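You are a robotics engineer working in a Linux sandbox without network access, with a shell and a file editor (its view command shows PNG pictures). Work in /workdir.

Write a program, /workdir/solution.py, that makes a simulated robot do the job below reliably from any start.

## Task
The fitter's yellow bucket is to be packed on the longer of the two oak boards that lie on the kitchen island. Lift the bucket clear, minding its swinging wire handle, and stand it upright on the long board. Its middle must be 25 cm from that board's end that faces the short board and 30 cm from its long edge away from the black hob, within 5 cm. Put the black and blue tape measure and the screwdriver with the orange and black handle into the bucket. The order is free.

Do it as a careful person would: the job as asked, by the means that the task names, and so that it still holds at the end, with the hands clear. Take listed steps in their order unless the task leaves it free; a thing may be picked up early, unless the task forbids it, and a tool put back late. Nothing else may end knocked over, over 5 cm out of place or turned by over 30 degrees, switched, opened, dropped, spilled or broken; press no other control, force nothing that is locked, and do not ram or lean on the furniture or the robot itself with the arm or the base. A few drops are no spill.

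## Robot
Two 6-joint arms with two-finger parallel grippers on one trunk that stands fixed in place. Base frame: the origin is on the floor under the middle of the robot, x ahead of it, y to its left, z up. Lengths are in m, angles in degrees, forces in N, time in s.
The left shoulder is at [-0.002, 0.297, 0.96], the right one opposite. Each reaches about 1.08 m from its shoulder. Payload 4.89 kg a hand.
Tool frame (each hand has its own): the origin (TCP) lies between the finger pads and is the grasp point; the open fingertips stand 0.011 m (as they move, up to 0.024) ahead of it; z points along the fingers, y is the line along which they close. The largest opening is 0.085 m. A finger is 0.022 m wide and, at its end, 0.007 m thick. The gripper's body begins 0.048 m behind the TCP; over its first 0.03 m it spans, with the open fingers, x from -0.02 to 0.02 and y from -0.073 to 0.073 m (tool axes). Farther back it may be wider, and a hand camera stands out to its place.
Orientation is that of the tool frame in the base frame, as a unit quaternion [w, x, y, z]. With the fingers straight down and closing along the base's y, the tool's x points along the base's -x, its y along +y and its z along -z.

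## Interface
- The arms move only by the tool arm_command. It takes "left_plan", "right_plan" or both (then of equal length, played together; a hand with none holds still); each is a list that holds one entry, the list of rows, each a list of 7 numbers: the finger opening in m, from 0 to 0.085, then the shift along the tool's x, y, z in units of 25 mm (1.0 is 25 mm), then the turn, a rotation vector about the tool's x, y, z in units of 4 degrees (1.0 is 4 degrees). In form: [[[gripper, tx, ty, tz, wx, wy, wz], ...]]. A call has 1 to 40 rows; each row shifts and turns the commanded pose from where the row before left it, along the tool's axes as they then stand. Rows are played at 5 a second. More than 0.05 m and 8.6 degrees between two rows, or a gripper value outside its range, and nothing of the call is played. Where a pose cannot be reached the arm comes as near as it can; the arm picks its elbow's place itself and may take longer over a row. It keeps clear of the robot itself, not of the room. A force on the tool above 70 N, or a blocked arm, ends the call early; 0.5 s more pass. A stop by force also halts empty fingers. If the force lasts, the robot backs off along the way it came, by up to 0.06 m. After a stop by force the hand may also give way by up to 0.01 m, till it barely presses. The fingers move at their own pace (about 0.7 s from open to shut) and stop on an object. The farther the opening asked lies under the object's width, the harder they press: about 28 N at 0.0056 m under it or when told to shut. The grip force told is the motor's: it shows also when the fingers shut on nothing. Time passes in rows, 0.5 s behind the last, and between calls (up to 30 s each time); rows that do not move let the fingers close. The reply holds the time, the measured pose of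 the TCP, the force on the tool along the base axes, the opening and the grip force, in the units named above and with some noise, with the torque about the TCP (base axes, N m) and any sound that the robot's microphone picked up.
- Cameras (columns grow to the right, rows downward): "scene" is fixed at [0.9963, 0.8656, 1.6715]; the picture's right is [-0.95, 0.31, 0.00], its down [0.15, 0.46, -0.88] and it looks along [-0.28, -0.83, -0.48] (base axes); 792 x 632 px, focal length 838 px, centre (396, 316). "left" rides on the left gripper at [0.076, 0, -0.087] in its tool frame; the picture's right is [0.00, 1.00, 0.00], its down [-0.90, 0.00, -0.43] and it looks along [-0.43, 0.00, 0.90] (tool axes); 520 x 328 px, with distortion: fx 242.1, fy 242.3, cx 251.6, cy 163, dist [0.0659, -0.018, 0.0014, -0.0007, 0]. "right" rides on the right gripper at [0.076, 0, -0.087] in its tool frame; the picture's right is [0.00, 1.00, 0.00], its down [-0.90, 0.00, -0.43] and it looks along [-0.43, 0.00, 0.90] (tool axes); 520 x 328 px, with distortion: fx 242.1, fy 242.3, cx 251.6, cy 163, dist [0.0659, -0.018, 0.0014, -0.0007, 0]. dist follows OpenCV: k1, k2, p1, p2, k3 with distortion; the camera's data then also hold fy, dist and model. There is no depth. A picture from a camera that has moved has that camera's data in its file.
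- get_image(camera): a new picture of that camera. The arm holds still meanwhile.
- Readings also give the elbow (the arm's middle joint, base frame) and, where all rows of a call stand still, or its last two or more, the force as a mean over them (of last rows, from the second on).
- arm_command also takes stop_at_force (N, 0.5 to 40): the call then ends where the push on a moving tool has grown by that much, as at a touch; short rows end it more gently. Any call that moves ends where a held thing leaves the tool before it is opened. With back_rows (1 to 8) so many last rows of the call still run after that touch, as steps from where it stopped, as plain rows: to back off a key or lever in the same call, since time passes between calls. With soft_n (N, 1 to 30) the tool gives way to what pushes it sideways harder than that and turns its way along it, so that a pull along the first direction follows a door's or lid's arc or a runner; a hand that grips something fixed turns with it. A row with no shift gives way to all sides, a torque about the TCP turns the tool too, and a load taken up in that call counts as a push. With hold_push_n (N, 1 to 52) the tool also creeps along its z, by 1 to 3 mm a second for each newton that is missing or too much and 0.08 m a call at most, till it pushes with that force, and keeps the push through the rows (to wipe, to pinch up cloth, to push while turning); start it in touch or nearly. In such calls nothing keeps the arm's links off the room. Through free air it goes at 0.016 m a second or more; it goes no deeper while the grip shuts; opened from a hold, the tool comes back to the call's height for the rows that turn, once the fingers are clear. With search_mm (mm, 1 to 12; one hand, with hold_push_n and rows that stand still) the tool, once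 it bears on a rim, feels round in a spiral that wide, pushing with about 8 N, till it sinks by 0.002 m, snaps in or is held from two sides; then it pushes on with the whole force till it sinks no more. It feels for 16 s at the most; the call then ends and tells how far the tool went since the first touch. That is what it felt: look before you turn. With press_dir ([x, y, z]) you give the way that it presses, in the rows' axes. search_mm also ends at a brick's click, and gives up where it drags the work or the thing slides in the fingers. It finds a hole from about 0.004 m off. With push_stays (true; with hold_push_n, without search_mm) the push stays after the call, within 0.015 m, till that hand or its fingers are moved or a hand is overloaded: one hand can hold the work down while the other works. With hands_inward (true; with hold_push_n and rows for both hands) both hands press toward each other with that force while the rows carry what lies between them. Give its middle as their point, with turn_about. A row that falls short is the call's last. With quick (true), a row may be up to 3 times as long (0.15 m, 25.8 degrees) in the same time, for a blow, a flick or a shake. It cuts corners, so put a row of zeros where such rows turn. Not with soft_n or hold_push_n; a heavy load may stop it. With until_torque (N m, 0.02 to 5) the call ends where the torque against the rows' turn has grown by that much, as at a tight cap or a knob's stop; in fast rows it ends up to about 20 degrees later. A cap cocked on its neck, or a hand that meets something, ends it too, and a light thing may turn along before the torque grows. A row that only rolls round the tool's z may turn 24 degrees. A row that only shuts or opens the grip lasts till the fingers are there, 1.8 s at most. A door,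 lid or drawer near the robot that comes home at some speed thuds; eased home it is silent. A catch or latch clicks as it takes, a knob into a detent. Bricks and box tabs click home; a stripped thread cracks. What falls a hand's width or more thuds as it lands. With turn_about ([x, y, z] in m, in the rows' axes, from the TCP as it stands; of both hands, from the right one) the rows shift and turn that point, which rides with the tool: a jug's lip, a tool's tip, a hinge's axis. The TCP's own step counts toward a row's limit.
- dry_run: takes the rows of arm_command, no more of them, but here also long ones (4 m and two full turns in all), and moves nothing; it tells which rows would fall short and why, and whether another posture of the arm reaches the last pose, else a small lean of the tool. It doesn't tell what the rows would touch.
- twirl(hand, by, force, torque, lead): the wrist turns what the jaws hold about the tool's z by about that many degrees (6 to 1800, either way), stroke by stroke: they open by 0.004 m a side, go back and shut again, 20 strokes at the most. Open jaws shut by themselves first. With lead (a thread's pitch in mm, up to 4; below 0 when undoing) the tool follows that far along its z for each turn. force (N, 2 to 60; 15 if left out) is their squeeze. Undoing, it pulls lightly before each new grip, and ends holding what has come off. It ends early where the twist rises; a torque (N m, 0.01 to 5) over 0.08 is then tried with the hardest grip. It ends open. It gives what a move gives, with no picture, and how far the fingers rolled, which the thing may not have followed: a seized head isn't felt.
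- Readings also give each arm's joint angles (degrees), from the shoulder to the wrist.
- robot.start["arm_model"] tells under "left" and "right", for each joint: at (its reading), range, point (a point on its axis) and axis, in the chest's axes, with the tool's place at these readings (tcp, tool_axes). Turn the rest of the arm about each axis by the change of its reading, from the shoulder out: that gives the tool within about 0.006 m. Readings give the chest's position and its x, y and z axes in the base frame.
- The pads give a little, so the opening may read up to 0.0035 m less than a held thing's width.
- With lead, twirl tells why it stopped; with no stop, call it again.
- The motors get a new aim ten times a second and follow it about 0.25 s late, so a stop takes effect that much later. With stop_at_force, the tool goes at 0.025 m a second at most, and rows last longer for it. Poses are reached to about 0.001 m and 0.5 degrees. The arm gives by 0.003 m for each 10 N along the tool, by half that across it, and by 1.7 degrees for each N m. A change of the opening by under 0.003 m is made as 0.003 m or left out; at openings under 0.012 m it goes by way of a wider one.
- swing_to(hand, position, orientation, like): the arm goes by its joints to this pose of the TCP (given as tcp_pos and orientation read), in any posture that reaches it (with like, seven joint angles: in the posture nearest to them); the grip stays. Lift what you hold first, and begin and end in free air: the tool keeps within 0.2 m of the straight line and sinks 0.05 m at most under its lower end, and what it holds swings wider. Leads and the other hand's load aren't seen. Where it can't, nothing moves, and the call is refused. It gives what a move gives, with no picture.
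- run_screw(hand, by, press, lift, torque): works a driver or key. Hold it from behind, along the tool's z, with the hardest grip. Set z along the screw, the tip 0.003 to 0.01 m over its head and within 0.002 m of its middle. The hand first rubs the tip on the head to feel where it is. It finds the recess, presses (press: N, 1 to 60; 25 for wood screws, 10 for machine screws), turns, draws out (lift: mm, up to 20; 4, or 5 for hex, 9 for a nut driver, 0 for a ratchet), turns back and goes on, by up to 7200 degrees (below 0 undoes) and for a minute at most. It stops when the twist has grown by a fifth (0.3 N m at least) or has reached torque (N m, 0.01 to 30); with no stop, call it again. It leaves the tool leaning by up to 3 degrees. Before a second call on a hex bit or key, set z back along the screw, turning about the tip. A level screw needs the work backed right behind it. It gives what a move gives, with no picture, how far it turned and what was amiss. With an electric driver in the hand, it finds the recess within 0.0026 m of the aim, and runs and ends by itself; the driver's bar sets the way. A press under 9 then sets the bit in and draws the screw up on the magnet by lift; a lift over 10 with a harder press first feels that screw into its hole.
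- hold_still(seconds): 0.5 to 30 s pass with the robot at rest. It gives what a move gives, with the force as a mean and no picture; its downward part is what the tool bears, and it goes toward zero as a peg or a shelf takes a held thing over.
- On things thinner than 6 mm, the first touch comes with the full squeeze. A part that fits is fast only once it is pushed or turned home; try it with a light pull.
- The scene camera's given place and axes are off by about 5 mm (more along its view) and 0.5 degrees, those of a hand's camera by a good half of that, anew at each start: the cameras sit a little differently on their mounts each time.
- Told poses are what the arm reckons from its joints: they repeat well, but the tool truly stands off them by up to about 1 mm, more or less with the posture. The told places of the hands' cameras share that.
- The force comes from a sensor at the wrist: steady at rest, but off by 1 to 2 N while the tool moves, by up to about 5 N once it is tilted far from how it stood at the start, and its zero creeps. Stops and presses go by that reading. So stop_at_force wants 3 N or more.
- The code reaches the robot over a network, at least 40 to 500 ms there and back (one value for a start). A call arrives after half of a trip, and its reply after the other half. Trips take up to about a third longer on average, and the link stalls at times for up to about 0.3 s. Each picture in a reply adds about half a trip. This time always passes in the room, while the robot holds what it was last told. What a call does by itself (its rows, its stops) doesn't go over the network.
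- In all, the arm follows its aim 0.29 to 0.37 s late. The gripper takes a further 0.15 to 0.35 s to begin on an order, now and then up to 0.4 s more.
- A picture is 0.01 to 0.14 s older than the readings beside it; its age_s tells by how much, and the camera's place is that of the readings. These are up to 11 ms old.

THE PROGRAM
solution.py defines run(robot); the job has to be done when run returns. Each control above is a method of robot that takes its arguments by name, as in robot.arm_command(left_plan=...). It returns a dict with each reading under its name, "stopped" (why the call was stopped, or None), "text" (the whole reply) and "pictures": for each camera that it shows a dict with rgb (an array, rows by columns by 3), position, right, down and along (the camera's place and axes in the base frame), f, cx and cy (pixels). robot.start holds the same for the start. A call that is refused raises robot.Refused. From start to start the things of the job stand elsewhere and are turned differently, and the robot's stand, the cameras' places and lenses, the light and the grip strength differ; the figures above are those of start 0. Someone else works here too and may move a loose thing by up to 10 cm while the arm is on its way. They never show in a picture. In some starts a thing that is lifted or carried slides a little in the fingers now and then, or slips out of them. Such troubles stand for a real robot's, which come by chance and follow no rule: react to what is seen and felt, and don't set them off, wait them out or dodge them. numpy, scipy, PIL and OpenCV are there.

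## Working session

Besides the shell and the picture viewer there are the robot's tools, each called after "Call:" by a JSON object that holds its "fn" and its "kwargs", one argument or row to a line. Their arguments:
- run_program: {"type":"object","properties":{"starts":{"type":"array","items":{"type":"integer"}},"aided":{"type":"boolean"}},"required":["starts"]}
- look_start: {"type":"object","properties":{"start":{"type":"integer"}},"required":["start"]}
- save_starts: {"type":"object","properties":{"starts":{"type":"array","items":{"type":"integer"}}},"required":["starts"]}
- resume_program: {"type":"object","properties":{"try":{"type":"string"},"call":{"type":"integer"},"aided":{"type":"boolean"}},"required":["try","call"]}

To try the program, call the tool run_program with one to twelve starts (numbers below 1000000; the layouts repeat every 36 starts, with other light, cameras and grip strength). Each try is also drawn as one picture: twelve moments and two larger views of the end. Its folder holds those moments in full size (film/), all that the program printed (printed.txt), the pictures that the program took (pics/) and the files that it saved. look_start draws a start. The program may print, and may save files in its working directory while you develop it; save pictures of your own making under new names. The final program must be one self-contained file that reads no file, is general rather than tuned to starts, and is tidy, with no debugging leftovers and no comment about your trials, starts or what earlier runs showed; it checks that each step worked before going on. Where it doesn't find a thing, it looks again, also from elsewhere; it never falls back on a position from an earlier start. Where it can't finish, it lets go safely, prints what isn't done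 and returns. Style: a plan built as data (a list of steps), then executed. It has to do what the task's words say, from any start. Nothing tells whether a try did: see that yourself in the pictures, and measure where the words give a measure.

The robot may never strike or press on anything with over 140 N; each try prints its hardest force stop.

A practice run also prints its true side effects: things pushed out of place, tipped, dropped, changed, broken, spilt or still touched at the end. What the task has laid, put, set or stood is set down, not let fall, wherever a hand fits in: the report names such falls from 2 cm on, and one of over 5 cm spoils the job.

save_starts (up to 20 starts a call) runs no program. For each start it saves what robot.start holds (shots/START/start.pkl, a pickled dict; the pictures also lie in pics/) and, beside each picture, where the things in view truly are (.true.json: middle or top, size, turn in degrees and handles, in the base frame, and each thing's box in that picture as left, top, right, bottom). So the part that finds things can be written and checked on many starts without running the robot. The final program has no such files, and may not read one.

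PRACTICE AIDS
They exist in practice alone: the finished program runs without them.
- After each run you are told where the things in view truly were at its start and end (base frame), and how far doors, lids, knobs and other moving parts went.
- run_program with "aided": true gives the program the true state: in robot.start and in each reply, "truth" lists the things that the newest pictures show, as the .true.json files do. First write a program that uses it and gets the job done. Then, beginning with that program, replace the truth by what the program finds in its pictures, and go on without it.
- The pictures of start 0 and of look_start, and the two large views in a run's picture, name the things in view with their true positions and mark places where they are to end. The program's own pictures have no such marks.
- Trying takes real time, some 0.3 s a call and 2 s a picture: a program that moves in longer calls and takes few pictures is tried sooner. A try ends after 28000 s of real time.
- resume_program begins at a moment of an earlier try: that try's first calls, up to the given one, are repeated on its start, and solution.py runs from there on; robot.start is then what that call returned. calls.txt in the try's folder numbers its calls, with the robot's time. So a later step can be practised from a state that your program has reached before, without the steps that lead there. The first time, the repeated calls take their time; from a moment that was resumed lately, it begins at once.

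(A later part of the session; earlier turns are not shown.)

```bash
cd /workdir && ls dev dev/src runs && wc -l dev/src/*.py dev/aid.py && cat dev/src/10_head.py
```

```text
dev:
aid.py
base.py
cam.py
fake.py
fitb.py
inb.py
inb2.py
kin.py
m.png
mont.py
sheet.py
sheet0.png
sheet1.png
show.py
src
t.py

dev/src:
10_head.py
30_arm.py
40_job.py

runs:
002_start1
003_start0
004_start1
005_start1
006_start2
007_start0
008_start0
009_start1
009_start10
009_start11
009_start12
009_start14
009_start2
009_start4
009_start5
009_start8
  146 dev/src/10_head.py
  180 dev/src/30_arm.py
  409 dev/src/40_job.py
   57 dev/aid.py
  792 total
"""Stand the yellow bucket on the long oak board and pack two tools into it.

The tools are laid aside, the left hand lifts the bucket by its rim onto the
long board's near corner, the right hand lowers the tools into it there and
then lifts it on to its place.  Lengths are in metres, angles in degrees, and
places are in the robot's base frame.
"""
from collections import namedtuple
from itertools import product

import cv2
import numpy as np
from scipy.ndimage import map_coordinates, uniform_filter1d
from scipy.optimize import least_squares
from scipy.spatial.transform import Rotation

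TAPE, DRIVER = "tape measure", "screwdriver"

# Places on the long board: (from its long edge away from the hob, from its end at the short board).
GOAL = (0.30, 0.25)
GOAL_SLACK = 0.02
LOADING_PLACES = [(0.15, v) for v in (0.25, 0.22, 0.19, 0.16)] + [(0.13, 0.14)]
ASIDE = {DRIVER: (0.21, 0.54), TAPE: (0.16, 0.73)}

# The bucket, from the middle of its foot.
BUCKET_HEIGHT, BUCKET_FLOOR = 0.265, 0.004
FOOT_RADIUS, WALL_RADIUS, LIP_RADIUS, LIP_HEIGHT = 0.102, 0.1315, 0.139, 0.011
WIRE_RADIUS, WIRE_HEIGHT = 0.147, 0.248
PINCH_DEPTH, PINCH_RADIUS, PINCH_LEAN = 0.042, 0.130, 8.0

# The hand, in tool axes.
OPEN = 0.085
CAMERA_PLACE = np.array([0.076, 0.0, -0.087])

UP = np.array([0.0, 0.0, 1.0])
FINGERS_DOWN = np.diag([-1.0, 1.0, -1.0])


class Setback(Exception):
    """A step did not work out; the robot has to look again and plan anew."""


# ---------------------------------------------------------------- geometry

class Pose(namedtuple("Pose", "p R")):
    """A frame: its origin and a matrix whose columns are its axes."""

    def place(self, points):
        return self.p + np.asarray(points) @ self.R.T

    def then(self, other):
        return Pose(self.place(other.p), self.R @ other.R)

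    def inverse(self):
        return Pose(-self.R.T @ self.p, self.R.T)

    def raised(self, height):
        return Pose(self.p + height * UP, self.R)

    def backed(self, distance):
        return Pose(self.p - distance * self.R[:, 2], self.R)

    @property
    def yaw(self):
        return bearing(self.R[:, 0])


def turn(yaw=0.0, pitch=0.0, roll=0.0):
    """Rotation about z, then the new y (positive dips x), then the new x."""
    return Rotation.from_euler("ZYX", [yaw, pitch, roll], degrees=True).as_matrix()


def hand_axes(yaw, lean=0.0, roll=0.0):
    """Fingers down and leaning towards `yaw`, which is also where the camera looks."""
    return turn(yaw, -lean, roll) @ FINGERS_DOWN


def heading(yaw):
    yaw = np.radians(yaw)
    return np.stack([np.cos(yaw), np.sin(yaw), 0.0 * yaw], -1)


def bearing(vector):
    return np.degrees(np.arctan2(vector[1], vector[0]))


def wrap(angle):
    return (angle + 180.0) % 360.0 - 180.0


def flat_distance(a, b):
    return np.linalg.norm((np.asarray(a) - b)[..., :2], axis=-1)


def angle_between(R0, R1):
    return np.degrees(Rotation.from_matrix(R0.T @ R1).magnitude())


def ring(radius, height, count=72):
    return radius * heading(np.arange(count) * 360.0 / count) + height * UP


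def fingertip(opening):
    """How far the fingertips stand ahead of the TCP."""
    return 0.024 - 0.013 * (opening / OPEN) ** 2


class Board(namedtuple("Board", "corner across along")):
    """The long board's top: its corner by the robot and the short board, and its two edges."""

    def at(self, u, v):
        return self.corner + u * self.across + v * self.along

    def measure(self, point):
        return (point - self.corner) @ self.across, (point - self.corner) @ self.along


# ---------------------------------------------------------------- the tools' shapes

# The screwdriver's x axis runs from its middle to its tip; this is its handle's radius along x.
HANDLE_PROFILE = [(-0.102, 0.011), (-0.096, 0.0150), (-0.070, 0.0163), (-0.045, 0.0150),
                  (-0.022, 0.0122), (-0.006, 0.0120)]
DRIVER_TIP, DRIVER_GRIP = 0.102, -0.045
# The tape measure's x axis is its length, y its thickness and z its height when it stands.
TAPE_SIZE = np.array([0.072, 0.032, 0.067])

# Each tool as balls (x, y, z, radius), for keeping clear of it.
BALLS = {
    DRIVER: np.array([[x, 0, 0, 0.0155] for x in np.linspace(-0.087, -0.02, 5)]
                     + [[x, 0, 0, 0.003] for x in np.linspace(0.0, 0.099, 8)]),
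    TAPE: np.array([[x, 0, z, 0.016] for x in (-0.02, 0, 0.02) for z in (-0.0175, 0, 0.0175)]),
}


def placed_balls(name, pose):
    return np.c_[pose.place(BALLS[name][:, :3]), BALLS[name][:, 3]]


def underside(name, pose):
    balls = placed_balls(name, pose)
    return (balls[:, 2] - balls[:, 3]).min()


def stands(tape):
    return abs(tape.R[2, 2]) > 0.7
```

```bash
cd /workdir && cat dev/src/30_arm.py
```

```text
# ---------------------------------------------------------------- the arms

class Kinematics:
    """One arm's joints, from the model that the robot tells; works on many poses at once."""

    JOINTS = [0, 1, 3, 4, 5, 6]
    LEAST_ELBOW, LIMIT_MARGIN = 10.0, 4.0

    def __init__(self, start, side):
        model = start["arm_model"][side]
        chest = Pose(np.array(start["chest position"]), np.array(start["chest axes"]).T)
        self.rest = np.radians(model["at"])[self.JOINTS]
        limits = np.array(model["range"])[self.JOINTS] + [self.LIMIT_MARGIN, -self.LIMIT_MARGIN]
        limits[2, 0] = self.LEAST_ELBOW
        self.low, self.high = np.radians(limits).T
        self.points = chest.place(np.array(model["point"])[self.JOINTS])
        axes = np.array(model["axis"])[self.JOINTS] @ chest.R.T
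        self.axes = axes / np.linalg.norm(axes, axis=1, keepdims=True)
        self.tool = chest.then(Pose(np.array(model["tcp"]), np.array(model["tool_axes"]).T))

    def forward(self, q):
        """The tool's origins and axes, and a point on each joint's axis with that axis."""
        R, shift = np.tile(np.eye(3), (len(q), 1, 1)), np.zeros((len(q), 3))
        points, axes = [], []
        for point, axis, angle in zip(self.points, self.axes, (q - self.rest).T):
            points.append(R @ point + shift)
            axes.append(R @ axis)
            R = R @ Rotation.from_rotvec(angle[:, None] * axis).as_matrix()
            shift = points[-1] - R @ point
        return R @ self.tool.p + shift, R @ self.tool.R, np.stack(points, 1), np.stack(axes, 1)

    def solve(self, poses):
        """Joint angles for the poses, in the posture of the start, and which poses they reach."""
        goal_p, goal_R = np.array([p for p, _ in poses]), np.array([R for _, R in poses])
        q = np.tile(self.rest, (len(poses), 1))
        for _ in range(16):
            p, R, points, axes = self.forward(q)
            error = np.c_[goal_p - p, 0.3 * (goal_R[:, :, 2] - R[:, :, 2])]
            J = np.concatenate([np.cross(axes, p[:, None] - points),
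                                0.3 * np.cross(axes, R[:, None, :, 2])], 2)[:, :5]
            step = np.linalg.solve(J @ J.transpose(0, 2, 1) + 2e-5 * np.eye(5), J @ error[..., None])[..., 0]
            step /= np.maximum(1.0, np.abs(step).max(1, keepdims=True) / 0.4)
            q[:, :5] = np.clip(q[:, :5] + step, self.low[:5], self.high[:5])
        roll = np.arctan2((np.cross(R[:, :, 0], goal_R[:, :, 0]) * axes[:, 5]).sum(1),
                          (R[:, :, 0] * goal_R[:, :, 0]).sum(1))
        q[:, 5] = np.radians(wrap(np.degrees(q[:, 5] + roll)))
        return q, (np.linalg.norm(error, axis=1) < 0.001) & (self.low[5] < q[:, 5]) & (q[:, 5] < self.high[5])

    def balls(self, q, opening, load=None):
        """The arm from the elbow on, the hand and its load, as balls (x, y, z, radius)."""
        p, R, points, axes = self.forward(q)
        elbow, wrist1, wrist2 = points[:, 2], points[:, 3], points[:, 4]
        wrist3 = wrist2 + axes[:, 4] * ((p - wrist2) * axes[:, 4]).sum(1, keepdims=True)
        links = [(elbow, wrist1, 0.0, 20), (wrist1, wrist2, -0.16, 8), (wrist2, wrist3, -0.2, 7),
                 (wrist3, p - 0.1 * R[:, :, 2], 0.0, 7)]
        centres = [a + t * (b - a) for a, b, first, count in links for t in np.linspace(first, 1, count)]
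        radii = [0.04] * len(centres)
        hand = [[0.081, 0, -0.097, 0.03], [0, 0, -0.065, 0.022]]
        for side in (-1, 1):
            hand += [[0, side * 0.03, -0.068, 0.02], [0, side * (0.048 + 0.13 * opening), -0.066, 0.014],
                     [0, side * (0.017 + opening / 2), -0.022, 0.015],
                     [0, side * (0.001 + opening / 2), fingertip(opening) - 0.010, 0.010]]
        for ball in hand + ([] if load is None else list(load)):
            centres.append(p + R @ np.array(ball[:3]))
            radii.append(ball[3])
        return np.stack(centres, 1), np.array(radii)


def interpolate(start, end, stride, long_way):
    """Poses along a straight line, eased at both ends, yawing the short or the long way round."""
    change = end.R @ start.R.T
    yaw = np.degrees(np.arctan2(change[1, 0] - change[0, 1], change[0, 0] + change[1, 1]))
    if long_way:
        yaw -= np.copysign(360.0, yaw)
    tilt = Rotation.from_matrix(start.R.T @ turn(-yaw) @ end.R).as_rotvec()
    swing = abs(yaw) + np.degrees(np.linalg.norm(tilt))
    count = int(np.ceil(1.5 * max(np.linalg.norm(end.p - start.p) / stride, swing / min(8.0, 250 * stride), 0.1)))
    t = np.arange(1, count + 1) / count
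    return [Pose(start.p + s * (end.p - start.p), turn(s * yaw) @ start.R @ Rotation.from_rotvec(s * tilt).as_matrix())
            for s in t * t * (3 - 2 * t)]


class Arm:
    """Moves one hand and keeps track of what it holds."""

    def __init__(self, link, side):
        self.link, self.side = link, side
        self.model = Kinematics(link.robot.start, side)
        self.grip = min(OPEN, self.opening)
        self.holding = None
        self.in_hand = None

    def reading(self, name):
        return self.link.state[f"{self.side}_{name}"]

    @property
    def pose(self):
        w, x, y, z = self.reading("orientation")
        return Pose(np.array(self.reading("tcp_pos")), Rotation.from_quat([x, y, z, w]).as_matrix())

    @property
    def opening(self):
        return self.reading("opening")

    @property
    def load(self):
        return placed_balls(self.holding, self.in_hand) if self.holding in BALLS else None

    def bearing_to(self, point):
        return bearing(point - self.model.points[0])

    def reaches(self, poses):
        return self.model.solve(poses)[1]

    def route(self, stops, stride=0.04, start=None):
        """The poses and joint angles of a way through the stops, or None if the arm cannot follow it."""
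        here, poses, angles = start or self.pose, [], []
        for stop in stops:
            for long_way in (False, True):
                leg = interpolate(here, stop, stride, long_way)
                q, reached = self.model.solve([here] + leg)
                if reached[1 + len(leg) // 3:].all() and np.abs(np.diff(q, axis=0)).max() < np.radians(40):
                    break
            else:
                return None
            here, poses, angles = stop, poses + leg, angles + list(q[1:])
        return poses, np.array(angles)

    def follow(self, poses, touch=None):
        """Play the poses; with `touch`, stop at a push of that many newtons.  True if all were played."""
        rows, here = [], self.pose
        for pose in poses:
            step = here.inverse().then(pose)
            rotation = Rotation.from_matrix(step.R).as_rotvec(degrees=True)
            rows.append([self.grip, *(step.p / 0.025).tolist(), *(rotation / 4.0).tolist()])
            here = pose
        options = {} if touch is None else {"stop_at_force": touch}
        return not any(self.link.play(self.side, rows[i:i + 40], **options) for i in range(0, len(rows), 40))

    def move(self, *stops, stride=0.04, touch=None):
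        """Go straight from stop to stop.  True unless something halted the hand."""
        route = self.route(stops, stride)
        if route is None:
            raise Setback(f"the {self.side} hand cannot reach that far")
        return self.follow(route[0], touch)

        if abs(opening - self.grip) > 0.001:
            self.grip = float(opening)
            self.link.play(self.side, [[self.grip, 0, 0, 0, 0, 0, 0]] * 2)

    def let_go(self, opening):
        self.set_grip(min(OPEN, opening))
        self.holding = self.in_hand = None

    def force(self):
        """The force on the hand at rest."""
        self.link.state = self.link.robot.hold_still(seconds=0.5)
        return np.array(self.reading("contact_force"))

    def picture(self):
        return self.link.picture(self.side)


class Link:
    """The calls to the robot and its newest readings."""

    def __init__(self, robot):
        self.robot, self.state = robot, robot.start

    def play(self, side, rows, **options):
        """Play rows on one hand; returns why they were stopped, or None."""
        self.state = self.robot.arm_command(**{f"{side}_plan": [rows]}, **options)
        return self.state["stopped"]

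    def picture(self, camera):
        opening = self.state.get(f"{camera}_opening")
        return Picture(self.robot.get_image(camera=camera)["pictures"][camera], opening)
```

```bash
cd /workdir && cat dev/src/40_job.py
```

```text
# ---------------------------------------------------------------- what is known of the worktop

def bucket_gap(bucket, centres, radii):
    """How far balls are from the bucket's wall and from its handle."""
    r, z = flat_distance(centres, bucket.p), centres[..., 2] - bucket.p[2]
    foot, run = np.array([0.102, 0.0]), np.array([0.030, BUCKET_HEIGHT - 0.005])
    t = np.clip(((r - foot[0]) * run[0] + z * run[1]) / (run @ run), 0, 1)
    wall = np.hypot(r - foot[0] - t * run[0], z - t * run[1]) - 0.005
    wire = np.hypot(r - WIRE_RADIUS, z - WIRE_HEIGHT + 0.003) - 0.011
    return np.minimum(wall, wire) - radii


def balls_gap(balls, centres, radii):
    return (np.linalg.norm(centres[..., None, :] - balls[:, :3], axis=-1) - balls[:, 3]).min(-1) - radii


class Job:
    """The two arms, and where the things were last seen."""

    def __init__(self, robot):
        self.link = Link(robot)
        self.left, self.right = Arm(self.link, "left"), Arm(self.link, "right")
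        self.board = None
        self.bucket = None
        self.tools = {}
        self.packed = {}

    def clearance(self, arm, q, opening=None, ignore=(), with_load=True):
        """For each set of joint angles, how near the arm and its load come to the things."""
        centres, radii = arm.model.balls(q, arm.opening if opening is None else opening,
                                         arm.load if with_load else None)
        gaps = [np.ones(centres.shape[:2])]
        if self.board and "board" not in ignore:
            gaps.append(centres[..., 2] - radii - self.board.corner[2])
        if self.bucket and "bucket" not in ignore:
            gaps.append(bucket_gap(self.bucket, centres, radii))
        for name, pose in self.tools.items():
            if name not in ignore and name != arm.holding:
                gaps.append(balls_gap(placed_balls(name, pose), centres, radii))
        return np.min(gaps, axis=(0, 2))

    def free_route(self, arm, goal, stride=0.04):
        """The simplest way to the goal that keeps clear of everything, or None."""
        here = arm.pose
        options = [[goal]]
        for rise in (0.05, 0.12):
            top = max(here.p[2], goal.p[2]) + rise
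            options.append([here.raised(top - here.p[2]), goal.raised(top - goal.p[2]), goal])
        options.insert(1, [here.raised(max(0.0, goal.p[2] - here.p[2])),
                           goal.raised(max(0.0, here.p[2] - goal.p[2])), goal])
        for radius, height in ((0.6, 1.27), (0.45, 1.32)):
            high = [Pose(np.r_[arm.model.points[0][:2], height] + radius * heading(arm.bearing_to(end.p)), end.R)
                    for end in (here, goal)]
            options += [[high[0], goal], [high[1], goal], high + [goal], [here.raised(0.1)] + high + [goal]]
        for stops in options:
            stops = [b for a, b in zip([here] + stops, stops)
                     if b is goal or np.linalg.norm(a.p - b.p) > 0.002 or angle_between(a.R, b.R) > 1]
            route = arm.route(stops, stride)
            if route:
                gaps = self.clearance(arm, route[1])
                if gaps.min() > min(0.025, gaps[0] - 0.002, gaps[-1] - 0.002):
                    return route[0]
        return None

    def travel(self, arm, goal, stride=0.04):
        poses = self.free_route(arm, goal, stride)
        if poses is None:
            raise Setback(f"the {arm.side} hand has no free way")
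        if not arm.follow(poses):
            raise Setback(f"the {arm.side} hand was halted on its way")

    def view(self, arm, target, distance, slant, swing=0.0):
        """A picture of the target from that far, the line of sight slanted away from the arm; or None."""
        yaw = arm.bearing_to(target) + swing
        poses = []
        for extra, farther in product(range(0, 40, 5), (0.0, 0.06)):
            R = hand_axes(yaw, slant + extra - 16.0)
            sight = turn(yaw, 90.0 - slant - extra)[:, 0]
            poses.append(Pose(target - (distance + farther) * sight - R @ CAMERA_PLACE, R))
        q, reached = arm.model.solve(poses)
        usable = reached & (self.clearance(arm, q, OPEN) > 0.03)
        for pose in [pose for pose, ok in zip(poses, usable) if ok][:4]:
            if self.free_route(arm, pose):
                self.travel(arm, pose)
                if not arm.holding:
                    arm.set_grip(OPEN)
                return arm.picture()
        return None

    def park(self, arm):
        outward = 10.0 if arm is self.left else -25.0
        place = np.r_[arm.model.points[0][:2], 1.35] + 0.38 * heading(outward)
        if np.linalg.norm(arm.pose.p - place) > 0.02:
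            self.travel(arm, Pose(place, hand_axes(outward)))

    def other(self, arm):
        return self.right if arm is self.left else self.left

    def loading_place(self):
        """The spot on the long board, well in the right hand's reach, that the left hand still gets to."""
        for place in LOADING_PLACES:
            foot = self.board.at(*place)
            pinch = pinch_pose(foot, self.left.bearing_to(foot) + 180.0 + 30.0)
            if self.left.reaches([pinch.raised(0.07)])[0]:
                break
        return foot


# ---------------------------------------------------------------- handling the tools

def grasp_poses(name, tool, board_height, lean):
    """Ways to take a tool, the best first, and its width between the fingers.

    `lean` is the wished lean of the fingers towards the tool's x axis.
    """
    if name == DRIVER:
        width, spot, tip_height, roll_cost = 0.031, tool.place([DRIVER_GRIP, 0, 0]), 0.004, 0.6
    elif stands(tool):
        width, spot, tip_height, roll_cost = TAPE_SIZE[1], tool.p, 0.032, 3.0
    else:
        width, spot, tip_height, roll_cost = TAPE_SIZE[2], tool.p, 0.005, 3.0
    found = []
    for flip, pitch, roll in product((0, 180), range(-30, 31, 5), range(-30, 31, 5)):
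        R = turn(tool.yaw, 0, roll) @ turn(0, -pitch) @ turn(flip) @ FINGERS_DOWN
        corner = 0.011 * abs(R[2, 0]) + (width / 2 + 0.007) * abs(R[2, 1])
        depth = (spot[2] - board_height - tip_height - corner) / -R[2, 2]
        tcp = spot + (depth - fingertip(width)) * R[:, 2]
        if name == TAPE or depth > 0.003:
            found.append((abs(pitch - lean) + roll_cost * abs(roll) + flip / 12, Pose(tcp, R)))
    return [pose for _, pose in sorted(found, key=lambda item: item[0])], width


def choose_grasp(job, arm, name, lean):
    """The best grasp that the arm reaches without touching anything else, with the opening to go in with."""
    poses, width = grasp_poses(name, job.tools[name], job.board.corner[2], lean)
    usable = np.ones(len(poses), bool)
    for stage in ([pose.raised(0.06) for pose in poses], [pose.backed(HOVER) for pose in poses], poses):
        q, reached = arm.model.solve(stage)
        usable &= reached & (np.abs(q[:, 5]) < np.radians(158))
        usable &= job.clearance(arm, q, OPEN, ignore=(name, "board")) > 0.006
    if not usable.any():
        raise Setback(f"the {name} lies where the hand cannot take it")
    return poses[int(np.argmax(usable))], width


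HOVER = 0.10


def pick_up(job, arm, name, lean):
    """Take a tool and lift it a little, looking again at each stage in case it has been moved."""
    for _ in range(6):
        grasp, width = choose_grasp(job, arm, name, lean)
        job.travel(arm, grasp.backed(HOVER))
        arm.set_grip(OPEN)
        if not spot_tool(job, name, arm.picture()):
            locate_tool(job, name)
            continue
        grasp, width = choose_grasp(job, arm, name, lean)
        hover = grasp.backed(HOVER)
        if np.linalg.norm(hover.p - arm.pose.p) > 0.025 or angle_between(hover.R, arm.pose.R) > 15:
            continue
        aimed = job.tools[name]
        arrived = arm.move(grasp.backed(0.07), grasp, stride=0.01, touch=5)
        if arrived and spot_tool(job, name, arm.picture()) and same_place(name, aimed, job.tools[name]):
            seen = arm.pose.inverse().then(job.tools[name])
            arm.set_grip(0.0)
            if abs(arm.opening - width) < 0.009:
                arm.holding, arm.in_hand = name, squared(seen)
                arm.move(arm.pose.raised(0.05), stride=0.015)
                check_hold(arm, width)
                return width
            arm.set_grip(OPEN)
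        arm.move(hover, stride=0.02)
    raise Setback(f"the {name} could not be taken")


def same_place(name, before, after):
    period = 360.0 if name == DRIVER else 180.0
    turned = abs((after.yaw - before.yaw + period / 2) % period - period / 2)
    return flat_distance(before.p, after.p) < 0.012 and turned < 10


def squared(in_hand):
    """A tool's pose in the hand once the fingers have lined it up between them."""
    x = in_hand.R[:, 0] * [1, 0, 1]
    x /= np.linalg.norm(x)
    axis = np.cross(in_hand.R[:, 0], x)
    return Pose(in_hand.p * [1, 0, 1], Rotation.from_rotvec(axis).as_matrix() @ in_hand.R)


def check_hold(arm, width):
    if abs(arm.opening - width) > 0.011:
        raise Setback(f"the {arm.holding} has slipped out of the {arm.side} hand")


def lay_aside(job, name):
    """Move a tool along the board, out of the bucket's way, and leave it pointing away from the arm."""
    arm = job.right
    job.park(job.left)
    width = pick_up(job, arm, name, 0)
    place = job.board.at(*ASIDE[name])
    lying, grasp = job.tools[name], arm.pose.raised(-0.05)
    poses = []
    for off, flip in product((0, 20, -20, 40, -40, 60, -60), (0,) if name == DRIVER else (0, 180)):
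        R = turn(arm.bearing_to(place) + off + flip - lying.yaw)
        poses.append(Pose(np.r_[place[:2], lying.p[2]] + R @ (grasp.p - lying.p), R @ grasp.R))
    down = next((pose for pose in poses if arm.reaches([pose])[0]
                 and job.free_route(arm, pose.raised(0.05), 0.03)), None)
    if down is None:
        raise Setback(f"the {name} cannot be laid aside")
    job.travel(arm, down.raised(0.05), 0.03)
    check_hold(arm, width)
    arm.move(down.raised(0.02), stride=0.015, touch=4) and arm.move(down.raised(-0.003), stride=0.003, touch=4)
    check_hold(arm, width)
    job.tools[name] = down.then(arm.in_hand)
    arm.let_go(OPEN)
    arm.move(arm.pose.backed(HOVER), stride=0.025)
    if not spot_tool(job, name, arm.picture()):
        locate_tool(job, name)
    if flat_distance(job.tools[name].p, place) > 0.11:
        raise Setback(f"the {name} has not stayed where it was laid")


def resting_poses(job, name, held):
    """Poses of a tool that touches the bucket's floor, each with how far it would still settle."""
    middle, found = job.bucket.p, []
    if name == DRIVER:
        roll = np.degrees(np.arctan2(held.R[2, 1], held.R[2, 2]))
        for yaw, pitch, side in product(range(0, 360, 15), (6, 10, 14, 18), (-14, -7, 0, 7, 14)):
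            found.append((Pose(middle, turn(yaw, pitch, roll + side)), 0.0015 * (pitch - 6) + 0.0001 * abs(side)))
    else:
        flat = turn(0, 0, 90 * round(np.degrees(np.arctan2(held.R[2, 1], held.R[2, 2])) / 90))
        for where, out, yaw, pitch in product(range(0, 360, 15), (0.03, 0.04, 0.05), range(0, 360, 15), (-8, 0, 8)):
            found.append((Pose(middle + out * heading(where), turn(yaw, pitch) @ flat), 0.0004 * abs(pitch)))
    floor = middle[2] + BUCKET_FLOOR
    found = [(pose.raised(floor - underside(name, pose)), settle) for pose, settle in found]
    if name == TAPE:
        found = [(pose, settle) for pose, settle in found if fits(job, name, pose)]
    return found


def fits(job, name, pose):
    balls = placed_balls(name, pose)
    gaps = [bucket_gap(job.bucket, balls[:, :3], balls[:, 3])]
    gaps += [balls_gap(placed_balls(other, job.bucket.then(there)), balls[:, :3], balls[:, 3])
             for other, there in job.packed.items() if there]
    return np.min(gaps) > 0.008


def way_into_bucket(job, arm, name):
    """Three poses that take the held tool from above the rim to the bucket's floor."""
    options = resting_poses(job, name, arm.pose.then(arm.in_hand))
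    hands = [pose.then(arm.in_hand.inverse()) for pose, _ in options]
    reached = arm.reaches(hands) if hands else []
    options = [(hand.raised(short), settle + 2 * short) for hand, (_, settle), ok in zip(hands, options, reached)
               if ok for short in (0.0, 0.004, 0.008, 0.013, 0.02, 0.03)]
    if options:
        q, reached = arm.model.solve([hand for hand, _ in options])
        gaps = job.clearance(arm, q, arm.opening + 0.015, ignore=("board",), with_load=False)
        costs = np.array([cost for _, cost in options]) - 0.7 * np.minimum(gaps, 0.018)
        rim = job.bucket.p[2] + BUCKET_HEIGHT
        for index in [i for i in np.argsort(costs) if reached[i] and gaps[i] > 0.009][:25]:
            bottom = options[index][0]
            inside = bottom.raised(rim - 0.06 - bottom.p[2])
            lean = Rotation.from_rotvec(np.cross(bottom.R[:, 2], -UP))
            for upright in (0.0, 0.4, 0.8, 1.2):
                above = Pose(bottom.p, (lean ** upright).as_matrix() @ bottom.R)
                above = above.raised(rim + 0.025 - underside(name, above.then(arm.in_hand)))
                route = arm.route([inside, bottom], 0.02, start=above) if arm.reaches([above])[0] else None
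                if route and job.clearance(arm, route[1], ignore=("board",), with_load=False).min() > 0.008:
                    return above, inside, bottom
    raise Setback(f"the hand finds no way into the bucket with the {name}")


def pack(job, name):
    """Take a tool and set it down on the bucket's floor."""
    arm = job.right
    job.park(job.left)
    lean = -12 if name == DRIVER else -15 * np.sign(job.tools[name].R[:, 0] @ heading(arm.bearing_to(job.tools[name].p)))
    width = pick_up(job, arm, name, lean)
    for _ in range(4):
        above, inside, bottom = way_into_bucket(job, arm, name)
        job.travel(arm, above, 0.03)
        check_hold(arm, width)
        aimed = job.bucket
        if not spot_bucket(job, arm.picture()):
            locate_bucket(job, arm)
            continue
        shift = job.bucket.p - aimed.p
        if np.linalg.norm(shift) > 0.012:
            continue
        above, inside, bottom = (Pose(pose.p + shift, pose.R) for pose in (above, inside, bottom))
        (arm.move(inside, bottom.raised(0.02), stride=0.008, touch=5)
         and arm.move(bottom.raised(-0.002), stride=0.003, touch=4))
        check_hold(arm, width)
        down = arm.pose.p[2] < bottom.p[2] + 0.015
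        if down:
            job.packed[name] = job.bucket.inverse().then(arm.pose.then(arm.in_hand))
            del job.tools[name]
            arm.let_go(width + 0.014)
        arm.move(*([inside] if arm.pose.p[2] < inside.p[2] else []), above, stride=0.02)
        if down:
            look_into_bucket(job)
            if name not in job.packed:
                raise Setback(f"the {name} is not to be seen in the bucket")
            return
    raise Setback(f"the {name} did not get down into the bucket")


# ---------------------------------------------------------------- handling the bucket

def pinch_pose(foot, direction, lean=PINCH_LEAN):
    """The hand astride the bucket's wall, on the side of it that faces `direction`."""
    tcp = foot + PINCH_RADIUS * heading(direction) + (BUCKET_HEIGHT - PINCH_DEPTH) * UP
    return Pose(tcp, turn(direction, lean) @ hand_axes(-90.0))


def choose_carry(job, place):
    """An arm with its pinches at the bucket and at the place; it takes the rim away from the handle.

    The bucket's x axis runs through the handle's ears, and the handle rests on the side of negative y.
    """
    bucket = job.bucket
    best = None
    for arm in (job.left, job.right):
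        towards = [arm.bearing_to(foot) + 180.0 for foot in (bucket.p, place)]
        options = []
        for sector, swing in product((140, 150, 130, 120, 160, 40, 30, 50, 60, 20), range(-60, 61, 10)):
            start, end = bucket.yaw + sector, bucket.yaw + sector + swing
            cost = abs(wrap(start - towards[0])) / 3 + min(abs(sector - 140), abs(sector - 40))
            if arm is job.left:
                cost += abs(wrap(end - towards[1] - 30.0))
            else:
                cost += abs(wrap(end - towards[1])) / 3 + abs(swing) / 2
            options.append((cost, pinch_pose(bucket.p, start), pinch_pose(place, end)))
        usable = np.ones(len(options), bool)
        for index, height in ((1, PINCH_HOVER - 0.01), (2, PINCH_HOVER - 0.01)):
            usable &= arm.reaches([option[index].raised(height) for option in options])
        for option in [option for option, ok in zip(options, usable) if ok]:
            if best is None or option[0] < best[0]:
                best = (*option, arm)
    return best and best[1:]


PINCH_HOVER, PINCH_OPENING, CARRY_HEIGHT = 0.075, 0.06, 0.045


def over_pinch(arm, pinch):
    """The pose from which the fingers go down astride the wall, leaning more where the reach asks it."""
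    for lean in (0, 6, 12, 18):
        pose = Pose(pinch.backed(PINCH_HOVER).p, pinch.R @ turn(0, 0, lean))
        if arm.reaches([pose])[0]:
            break
    return pose


def take_bucket(job, place):
    """Pinch the bucket's wall, deep enough that it hangs level."""
    for _ in range(5):
        choice = choose_carry(job, place)
        if choice is None:
            raise Setback("neither hand reaches both the bucket and its place")
        pinch, end, arm = choice
        job.park(job.other(arm))
        job.travel(arm, over_pinch(arm, pinch))
        arm.set_grip(OPEN)
        aimed = job.bucket
        if spot_bucket(job, arm.picture()) and flat_distance(aimed.p, job.bucket.p) < 0.015:
            pinch = Pose(pinch.p + job.bucket.p - aimed.p, pinch.R)
            aimed = job.bucket
            arm.set_grip(PINCH_OPENING)
            if (arm.move(pinch.backed(0.04), pinch, stride=0.008, touch=6)
                    and spot_bucket(job, arm.picture()) and flat_distance(aimed.p, job.bucket.p) < 0.012):
                arm.set_grip(0.0)
                if 0.004 < arm.opening < 0.021:
                    arm.holding = "bucket"
                    return arm, pinch, end
                arm.set_grip(PINCH_OPENING)
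            arm.move(over_pinch(arm, pinch), stride=0.015)
        locate_bucket(job, arm)
    raise Setback("the bucket could not be taken")


def set_bucket_down(arm, pinch):
    """Lower the held bucket until it stands flat, and draw the fingers off it."""
    for _ in range(4):
        if arm.move(pinch.raised(-0.002), stride=0.004, touch=10) or arm.pose.p[2] < pinch.p[2] + 0.004:
            break
        if arm.force()[2] > 8.0:
            break
    arm.let_go(PINCH_OPENING)
    arm.move(over_pinch(arm, pinch), stride=0.015)


def carry_bucket(job, place):
    """Lift the bucket clear, carry it low over the boards and stand it at the place."""
    arm, pinch, end = take_bucket(job, place)
    lifted = arm.move(pinch.raised(0.065), stride=0.01)
    if not lifted or arm.opening < 0.004 or arm.force()[2] > -2.0:
        raise Setback("the bucket did not come up with the hand")
    if not arm.move(end.raised(CARRY_HEIGHT), stride=0.022) or arm.opening < 0.004:
        raise Setback("the bucket was not carried all the way")
    job.bucket = end.then(pinch.inverse().then(job.bucket))
    set_bucket_down(arm, end)
    locate_bucket(job, arm)
    if flat_distance(job.bucket.p, place) > GOAL_SLACK:
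        raise Setback("the bucket does not stand where it was to")
```

```bash
cd /workdir && cat dev/aid.py dev/fake.py dev/cam.py dev/mont.py dev/show.py
```

```text
# ---- development only: true state in place of vision, with a log of the pictures
import pickle
LOG=[]
import builtins
def print(*a): 
    with open('log.txt','a') as f: builtins.print(*a,file=f)
class Picture:
    def __init__(s,d,opening): s.d=d; s.opening=opening
def _picture(self,camera):
    import sys
    r=self.robot.get_image(camera=camera)
    p=Picture(r['pictures'][camera],self.state.get(f'{camera}_opening')); p.truth={t['name']:t for t in r.get('truth',[])}
    f=sys._getframe(); names=[]
    while f and len(names)<6: names.append(f.f_code.co_name); f=f.f_back
    n=len(LOG); LOG.append(n)
    pickle.dump(dict(pic=r['pictures'][camera],cam=camera,opening=p.opening,truth=p.truth,who=names,state={k:v for k,v in self.state.items() if k.startswith(camera)}),open(f'v{n:03d}.pkl','wb'))
    print('  pic',n,camera,[x for x in names[1:] if x not in('picture','run')][:3],{k[:6]:(t['centre'],t['yaw'],t.get('tilt'),t.get('foot_top_z')) for k,t in p.truth.items() if k in('bucket','tape measure','cross screwdriver')})
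    return p
Link.picture=_picture
_play=Link.play
def _p(self,side,rows,**o):
    r=_play(self,side,rows,**o); s=self.state
    if r or o or len(rows)==2 and not any(rows[0][1:]): print('  t',s['t'],side,s[side+'_tcp_pos'],'F',s[side+'_contact_force'],'M',s[side+'_moment'],'w',s[side+'_opening'],o,(r or '')[:110])
    if 'out of reach' in s['text']: print('  REACH',[l for l in s['text'].split('\n') if 'reach' in l])
    return r
Link.play=_p
def spot_tool(job,name,pic):
    t=pic.truth.get({TAPE:'tape measure',DRIVER:'cross screwdriver'}[name])
    if not t: return False
    c=np.array(t['centre'])
    if name==DRIVER: R=turn(bearing(c-t['handles'][0]))
    else: R=turn(t['yaw'],0,0 if t['foot_top_z'][1]-t['foot_top_z'][0]>0.05 else 90)
    job.tools[name]=Pose(c,R); return True
def spot_bucket(job,pic):
    t=pic.truth.get('bucket')
    if not t: return False
    job.bucket=Pose(np.r_[t['centre'][:2],0.904],turn(t['yaw'])); return True
def locate_bucket(job,arm):
    assert spot_bucket(job,job.view(arm,job.bucket.p+0.2*UP,0.42,35))
def locate_tool(job,name):
    assert spot_tool(job,name,job.view(job.right,job.tools[name].p,0.4,15))
def look_into_bucket(job):
    pic=job.view(job.right,job.bucket.p,0.43,9); spot_bucket(job,pic)
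    for n in list(job.packed):
        spot_tool(job,n,pic); job.packed[n]=job.bucket.inverse().then(job.tools.pop(n))
def run(robot):
    job=Job(robot)
    job.travel(job.right,Pose(np.array([0.40,-0.22,1.36]),hand_axes(0)))
    pic=job.right.picture(); top=np.array(pic.truth['long oak board']['top'])
    job.board=Board(top+[-0.335,0.531,0],np.array([1.,0,0]),np.array([0,-1.,0]))
    spot_bucket(job,job.left.picture()); locate_bucket(job,job.left); job.park(job.left)
    pic=job.view(job.right,job.board.at(0.22,0.2),0.5,16)
    for n in (TAPE,DRIVER): spot_tool(job,n,pic)
    for f,*a in [(lay_aside,TAPE),(lay_aside,DRIVER),(carry_bucket,job.loading_place()),(lambda j:(j.park(j.left),locate_bucket(j,j.right)),),(pack,DRIVER),(pack,TAPE),(carry_bucket,job.board.at(*GOAL)),(look_into_bucket,),(Job.park,job.right)]:
        print('==',f.__name__,a); f(job,*a)
    job.link.picture('scene')
# crude offline stand-in for the robot, to catch programming errors in the planning code
import pickle,sys,json,numpy as np,os,time
from scipy.spatial.transform import Rotation as Rot
class Fake:
    class Refused(Exception): pass
    def __init__(s,i):
        s.start=pickle.load(open(f'/workdir/shots/{i}/start.pkl','rb')); s.st={k:v for k,v in s.start.items() if k!='pictures'}
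        s.T={}
        for c in ('scene','left','right'):
            for t in json.load(open(f'/workdir/shots/{i}/pics/000_{c}.true.json'))['things']: s.T[t['name']]=t
        s.obj={}
        for n,t in s.T.items():
            if 'centre' in t:
                y=t['yaw'] if 'handles' not in t else np.degrees(np.arctan2(*(np.array(t['centre'])-t['handles'][0])[1::-1]))
                s.obj[n]=[np.array(t['centre']),Rot.from_euler('z',y,degrees=True).as_matrix()]
        s.held={}; s.pose={h:[np.array(s.st[h+'_tcp_pos']),Rot.from_quat(np.roll(s.st[h+'_orientation'],-1)).as_matrix()] for h in('left','right')}
    def arm_command(s,left_plan=None,right_plan=None,**o):
        h='left' if left_plan else 'right'; rows=(left_plan or right_plan)[0]; p,R=s.pose[h]
        assert 1<=len(rows)<=40
        for r in rows:
            assert np.linalg.norm(r[1:4])<=2 and np.linalg.norm(r[4:])<=2.15,r
            p=p+R@np.array(r[1:4])*0.025; R=R@Rot.from_rotvec(np.array(r[4:])*4,degrees=True).as_matrix()
        s.pose[h]=[p,R]; g=rows[-1][0]
        if g<0.01 and h not in s.held:
            n=min(s.obj,key=lambda n:np.linalg.norm(s.obj[n][0]-p)+(0 if (n=='bucket')==(p[2]>1.1) else 9))
            if n=='bucket' or np.linalg.norm(s.obj[n][0]-p)<0.06: s.held[h]=(n,R.T@(s.obj[n][0]-p),R.T@s.obj[n][1])
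        if g>0.02: s.held.pop(h,None)
        if h in s.held:
            n,a,B=s.held[h]; s.obj[n]=[p+R@a,R@B]; g=0.014 if n=='bucket' else 0.031
        s.st=dict(s.st); s.st.update({h+'_tcp_pos':np.round(p,4).tolist(),h+'_orientation':np.roll(Rot.from_matrix(R).as_quat(),1).tolist(),h+'_opening':g,h+'_contact_force':[0,0,-5 if h in s.held else 0],'t':round(s.st['t']+0.2*len(rows)+0.7,1)})
        return s.st
    def hold_still(s,seconds): return s.st
    def get_image(s,camera):
        T=[s.T['long oak board']]
        for n,(p,R) in s.obj.items():
            T.append(dict(s.T[n],centre=np.round(p,3).tolist(),yaw=round(float(np.degrees(np.arctan2(R[1,0],R[0,0])))),handles=[(p-0.057*R[:,0]).tolist()]))
        return dict(pictures={camera:None},truth=T)
if __name__=='__main__':
    os.makedirs('/tmp/f',exist_ok=True); os.chdir('/tmp/f'); sys.path.insert(0,'/workdir'); import solution,io,contextlib,traceback
    for i in sys.argv[1:]:
        r=Fake(i); b=io.StringIO(); t=time.time()
        try:
            with contextlib.redirect_stdout(b): solution.run(r)
            print(i,'ok',r.st['t'],round(time.time()-t,1))
        except Exception: print(i,[l for l in b.getvalue().split("\n") if l.startswith("==")][-1:],traceback.format_exc().strip().split("\n")[-1]); open(f"/tmp/f/err{i}.txt","w").write(traceback.format_exc())
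        open(f'/tmp/f/log{i}.txt','w').write(b.getvalue())
import numpy as np,cv2,pickle,json
def load(f):
    if f.endswith('pkl'): return pickle.load(open(f,'rb'))
    d=json.load(open(f[:-4]+'.json')); d={k:(np.array(v) if isinstance(v,list) else v) for k,v in d.items()}
    d['rgb']=cv2.imread(f)[...,::-1].copy(); return d
def proj(c,P):
    P=np.asarray(P,float); Q=(P-c['position'])@np.array([c['right'],c['down'],c['along']]).T
    x,y=Q[...,0]/Q[...,2],Q[...,1]/Q[...,2]
    if 'dist' in c:
        k1,k2,p1,p2,k3=c['dist']; r=x*x+y*y; g=1+k1*r+k2*r*r+k3*r**3
        x,y=x*g+2*p1*x*y+p2*(r+2*x*x),y*g+p1*(r+2*y*y)+2*p2*x*y
    return np.stack([c['f']*x+c['cx'],c.get('fy',c['f'])*y+c['cy']],-1)
def rays(c,uv):
    K=np.array([[c['f'],0,c['cx']],[0,c.get('fy',c['f']),c['cy']],[0,0,1.]])
    n=cv2.undistortPoints(np.asarray(uv,float).reshape(-1,1,2),K,np.array(c.get('dist',np.zeros(5)),float)).reshape(-1,2)
    return n[:,:1]*c['right']+n[:,1:]*c['down']+c['along']
def onz(c,uv,z):
    d=rays(c,uv); return c['position']+d*((z-c['position'][2])/d[:,2])[:,None]
import sys,pickle,cv2,numpy as np
out,cols,sc=sys.argv[1],int(sys.argv[2]),float(sys.argv[3])
ims=[]
for f in sys.argv[4:]:
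    im=(lambda d:d.get('pic',d))(pickle.load(open(f,'rb')))['rgb'][...,::-1] if f.endswith('pkl') else cv2.imread(f)
    im=cv2.resize(im,None,fx=sc,fy=sc,interpolation=cv2.INTER_CUBIC if sc>1 else cv2.INTER_AREA)
    cv2.putText(im,'/'.join(f.split('/')[-3:]).replace('/pics','')[-34:],(4,14),0,0.45,(255,0,255),1)
    ims.append(im)
h=max(i.shape[0] for i in ims); w=max(i.shape[1] for i in ims)
ims=[cv2.copyMakeBorder(i,0,h-i.shape[0],0,w-i.shape[1],0) for i in ims]
while len(ims)%cols: ims.append(ims[0]*0)
cv2.imwrite(out,np.vstack([np.hstack(ims[i:i+cols]) for i in range(0,len(ims),cols)]))
import sys,re
# compact view of a run's log: only the things that changed
last={}
for l in open(sys.argv[1]+'/log.txt'):
    l=l.rstrip()
    m=re.match(r"\s+pic (\d+) (\w+) (\[.*?\]) (\{.*\})",l)
    if m:
        T=eval(m[4]); ch={k:v for k,v in T.items() if last.get(k)!=v}; last.update(T)
        if ch: print(' pic',m[1],m[3].split("'")[1],*[f'{k}{v}' for k,v in ch.items()])
    else: print(l.replace("'stop_at_force': ",'')[:150])
```

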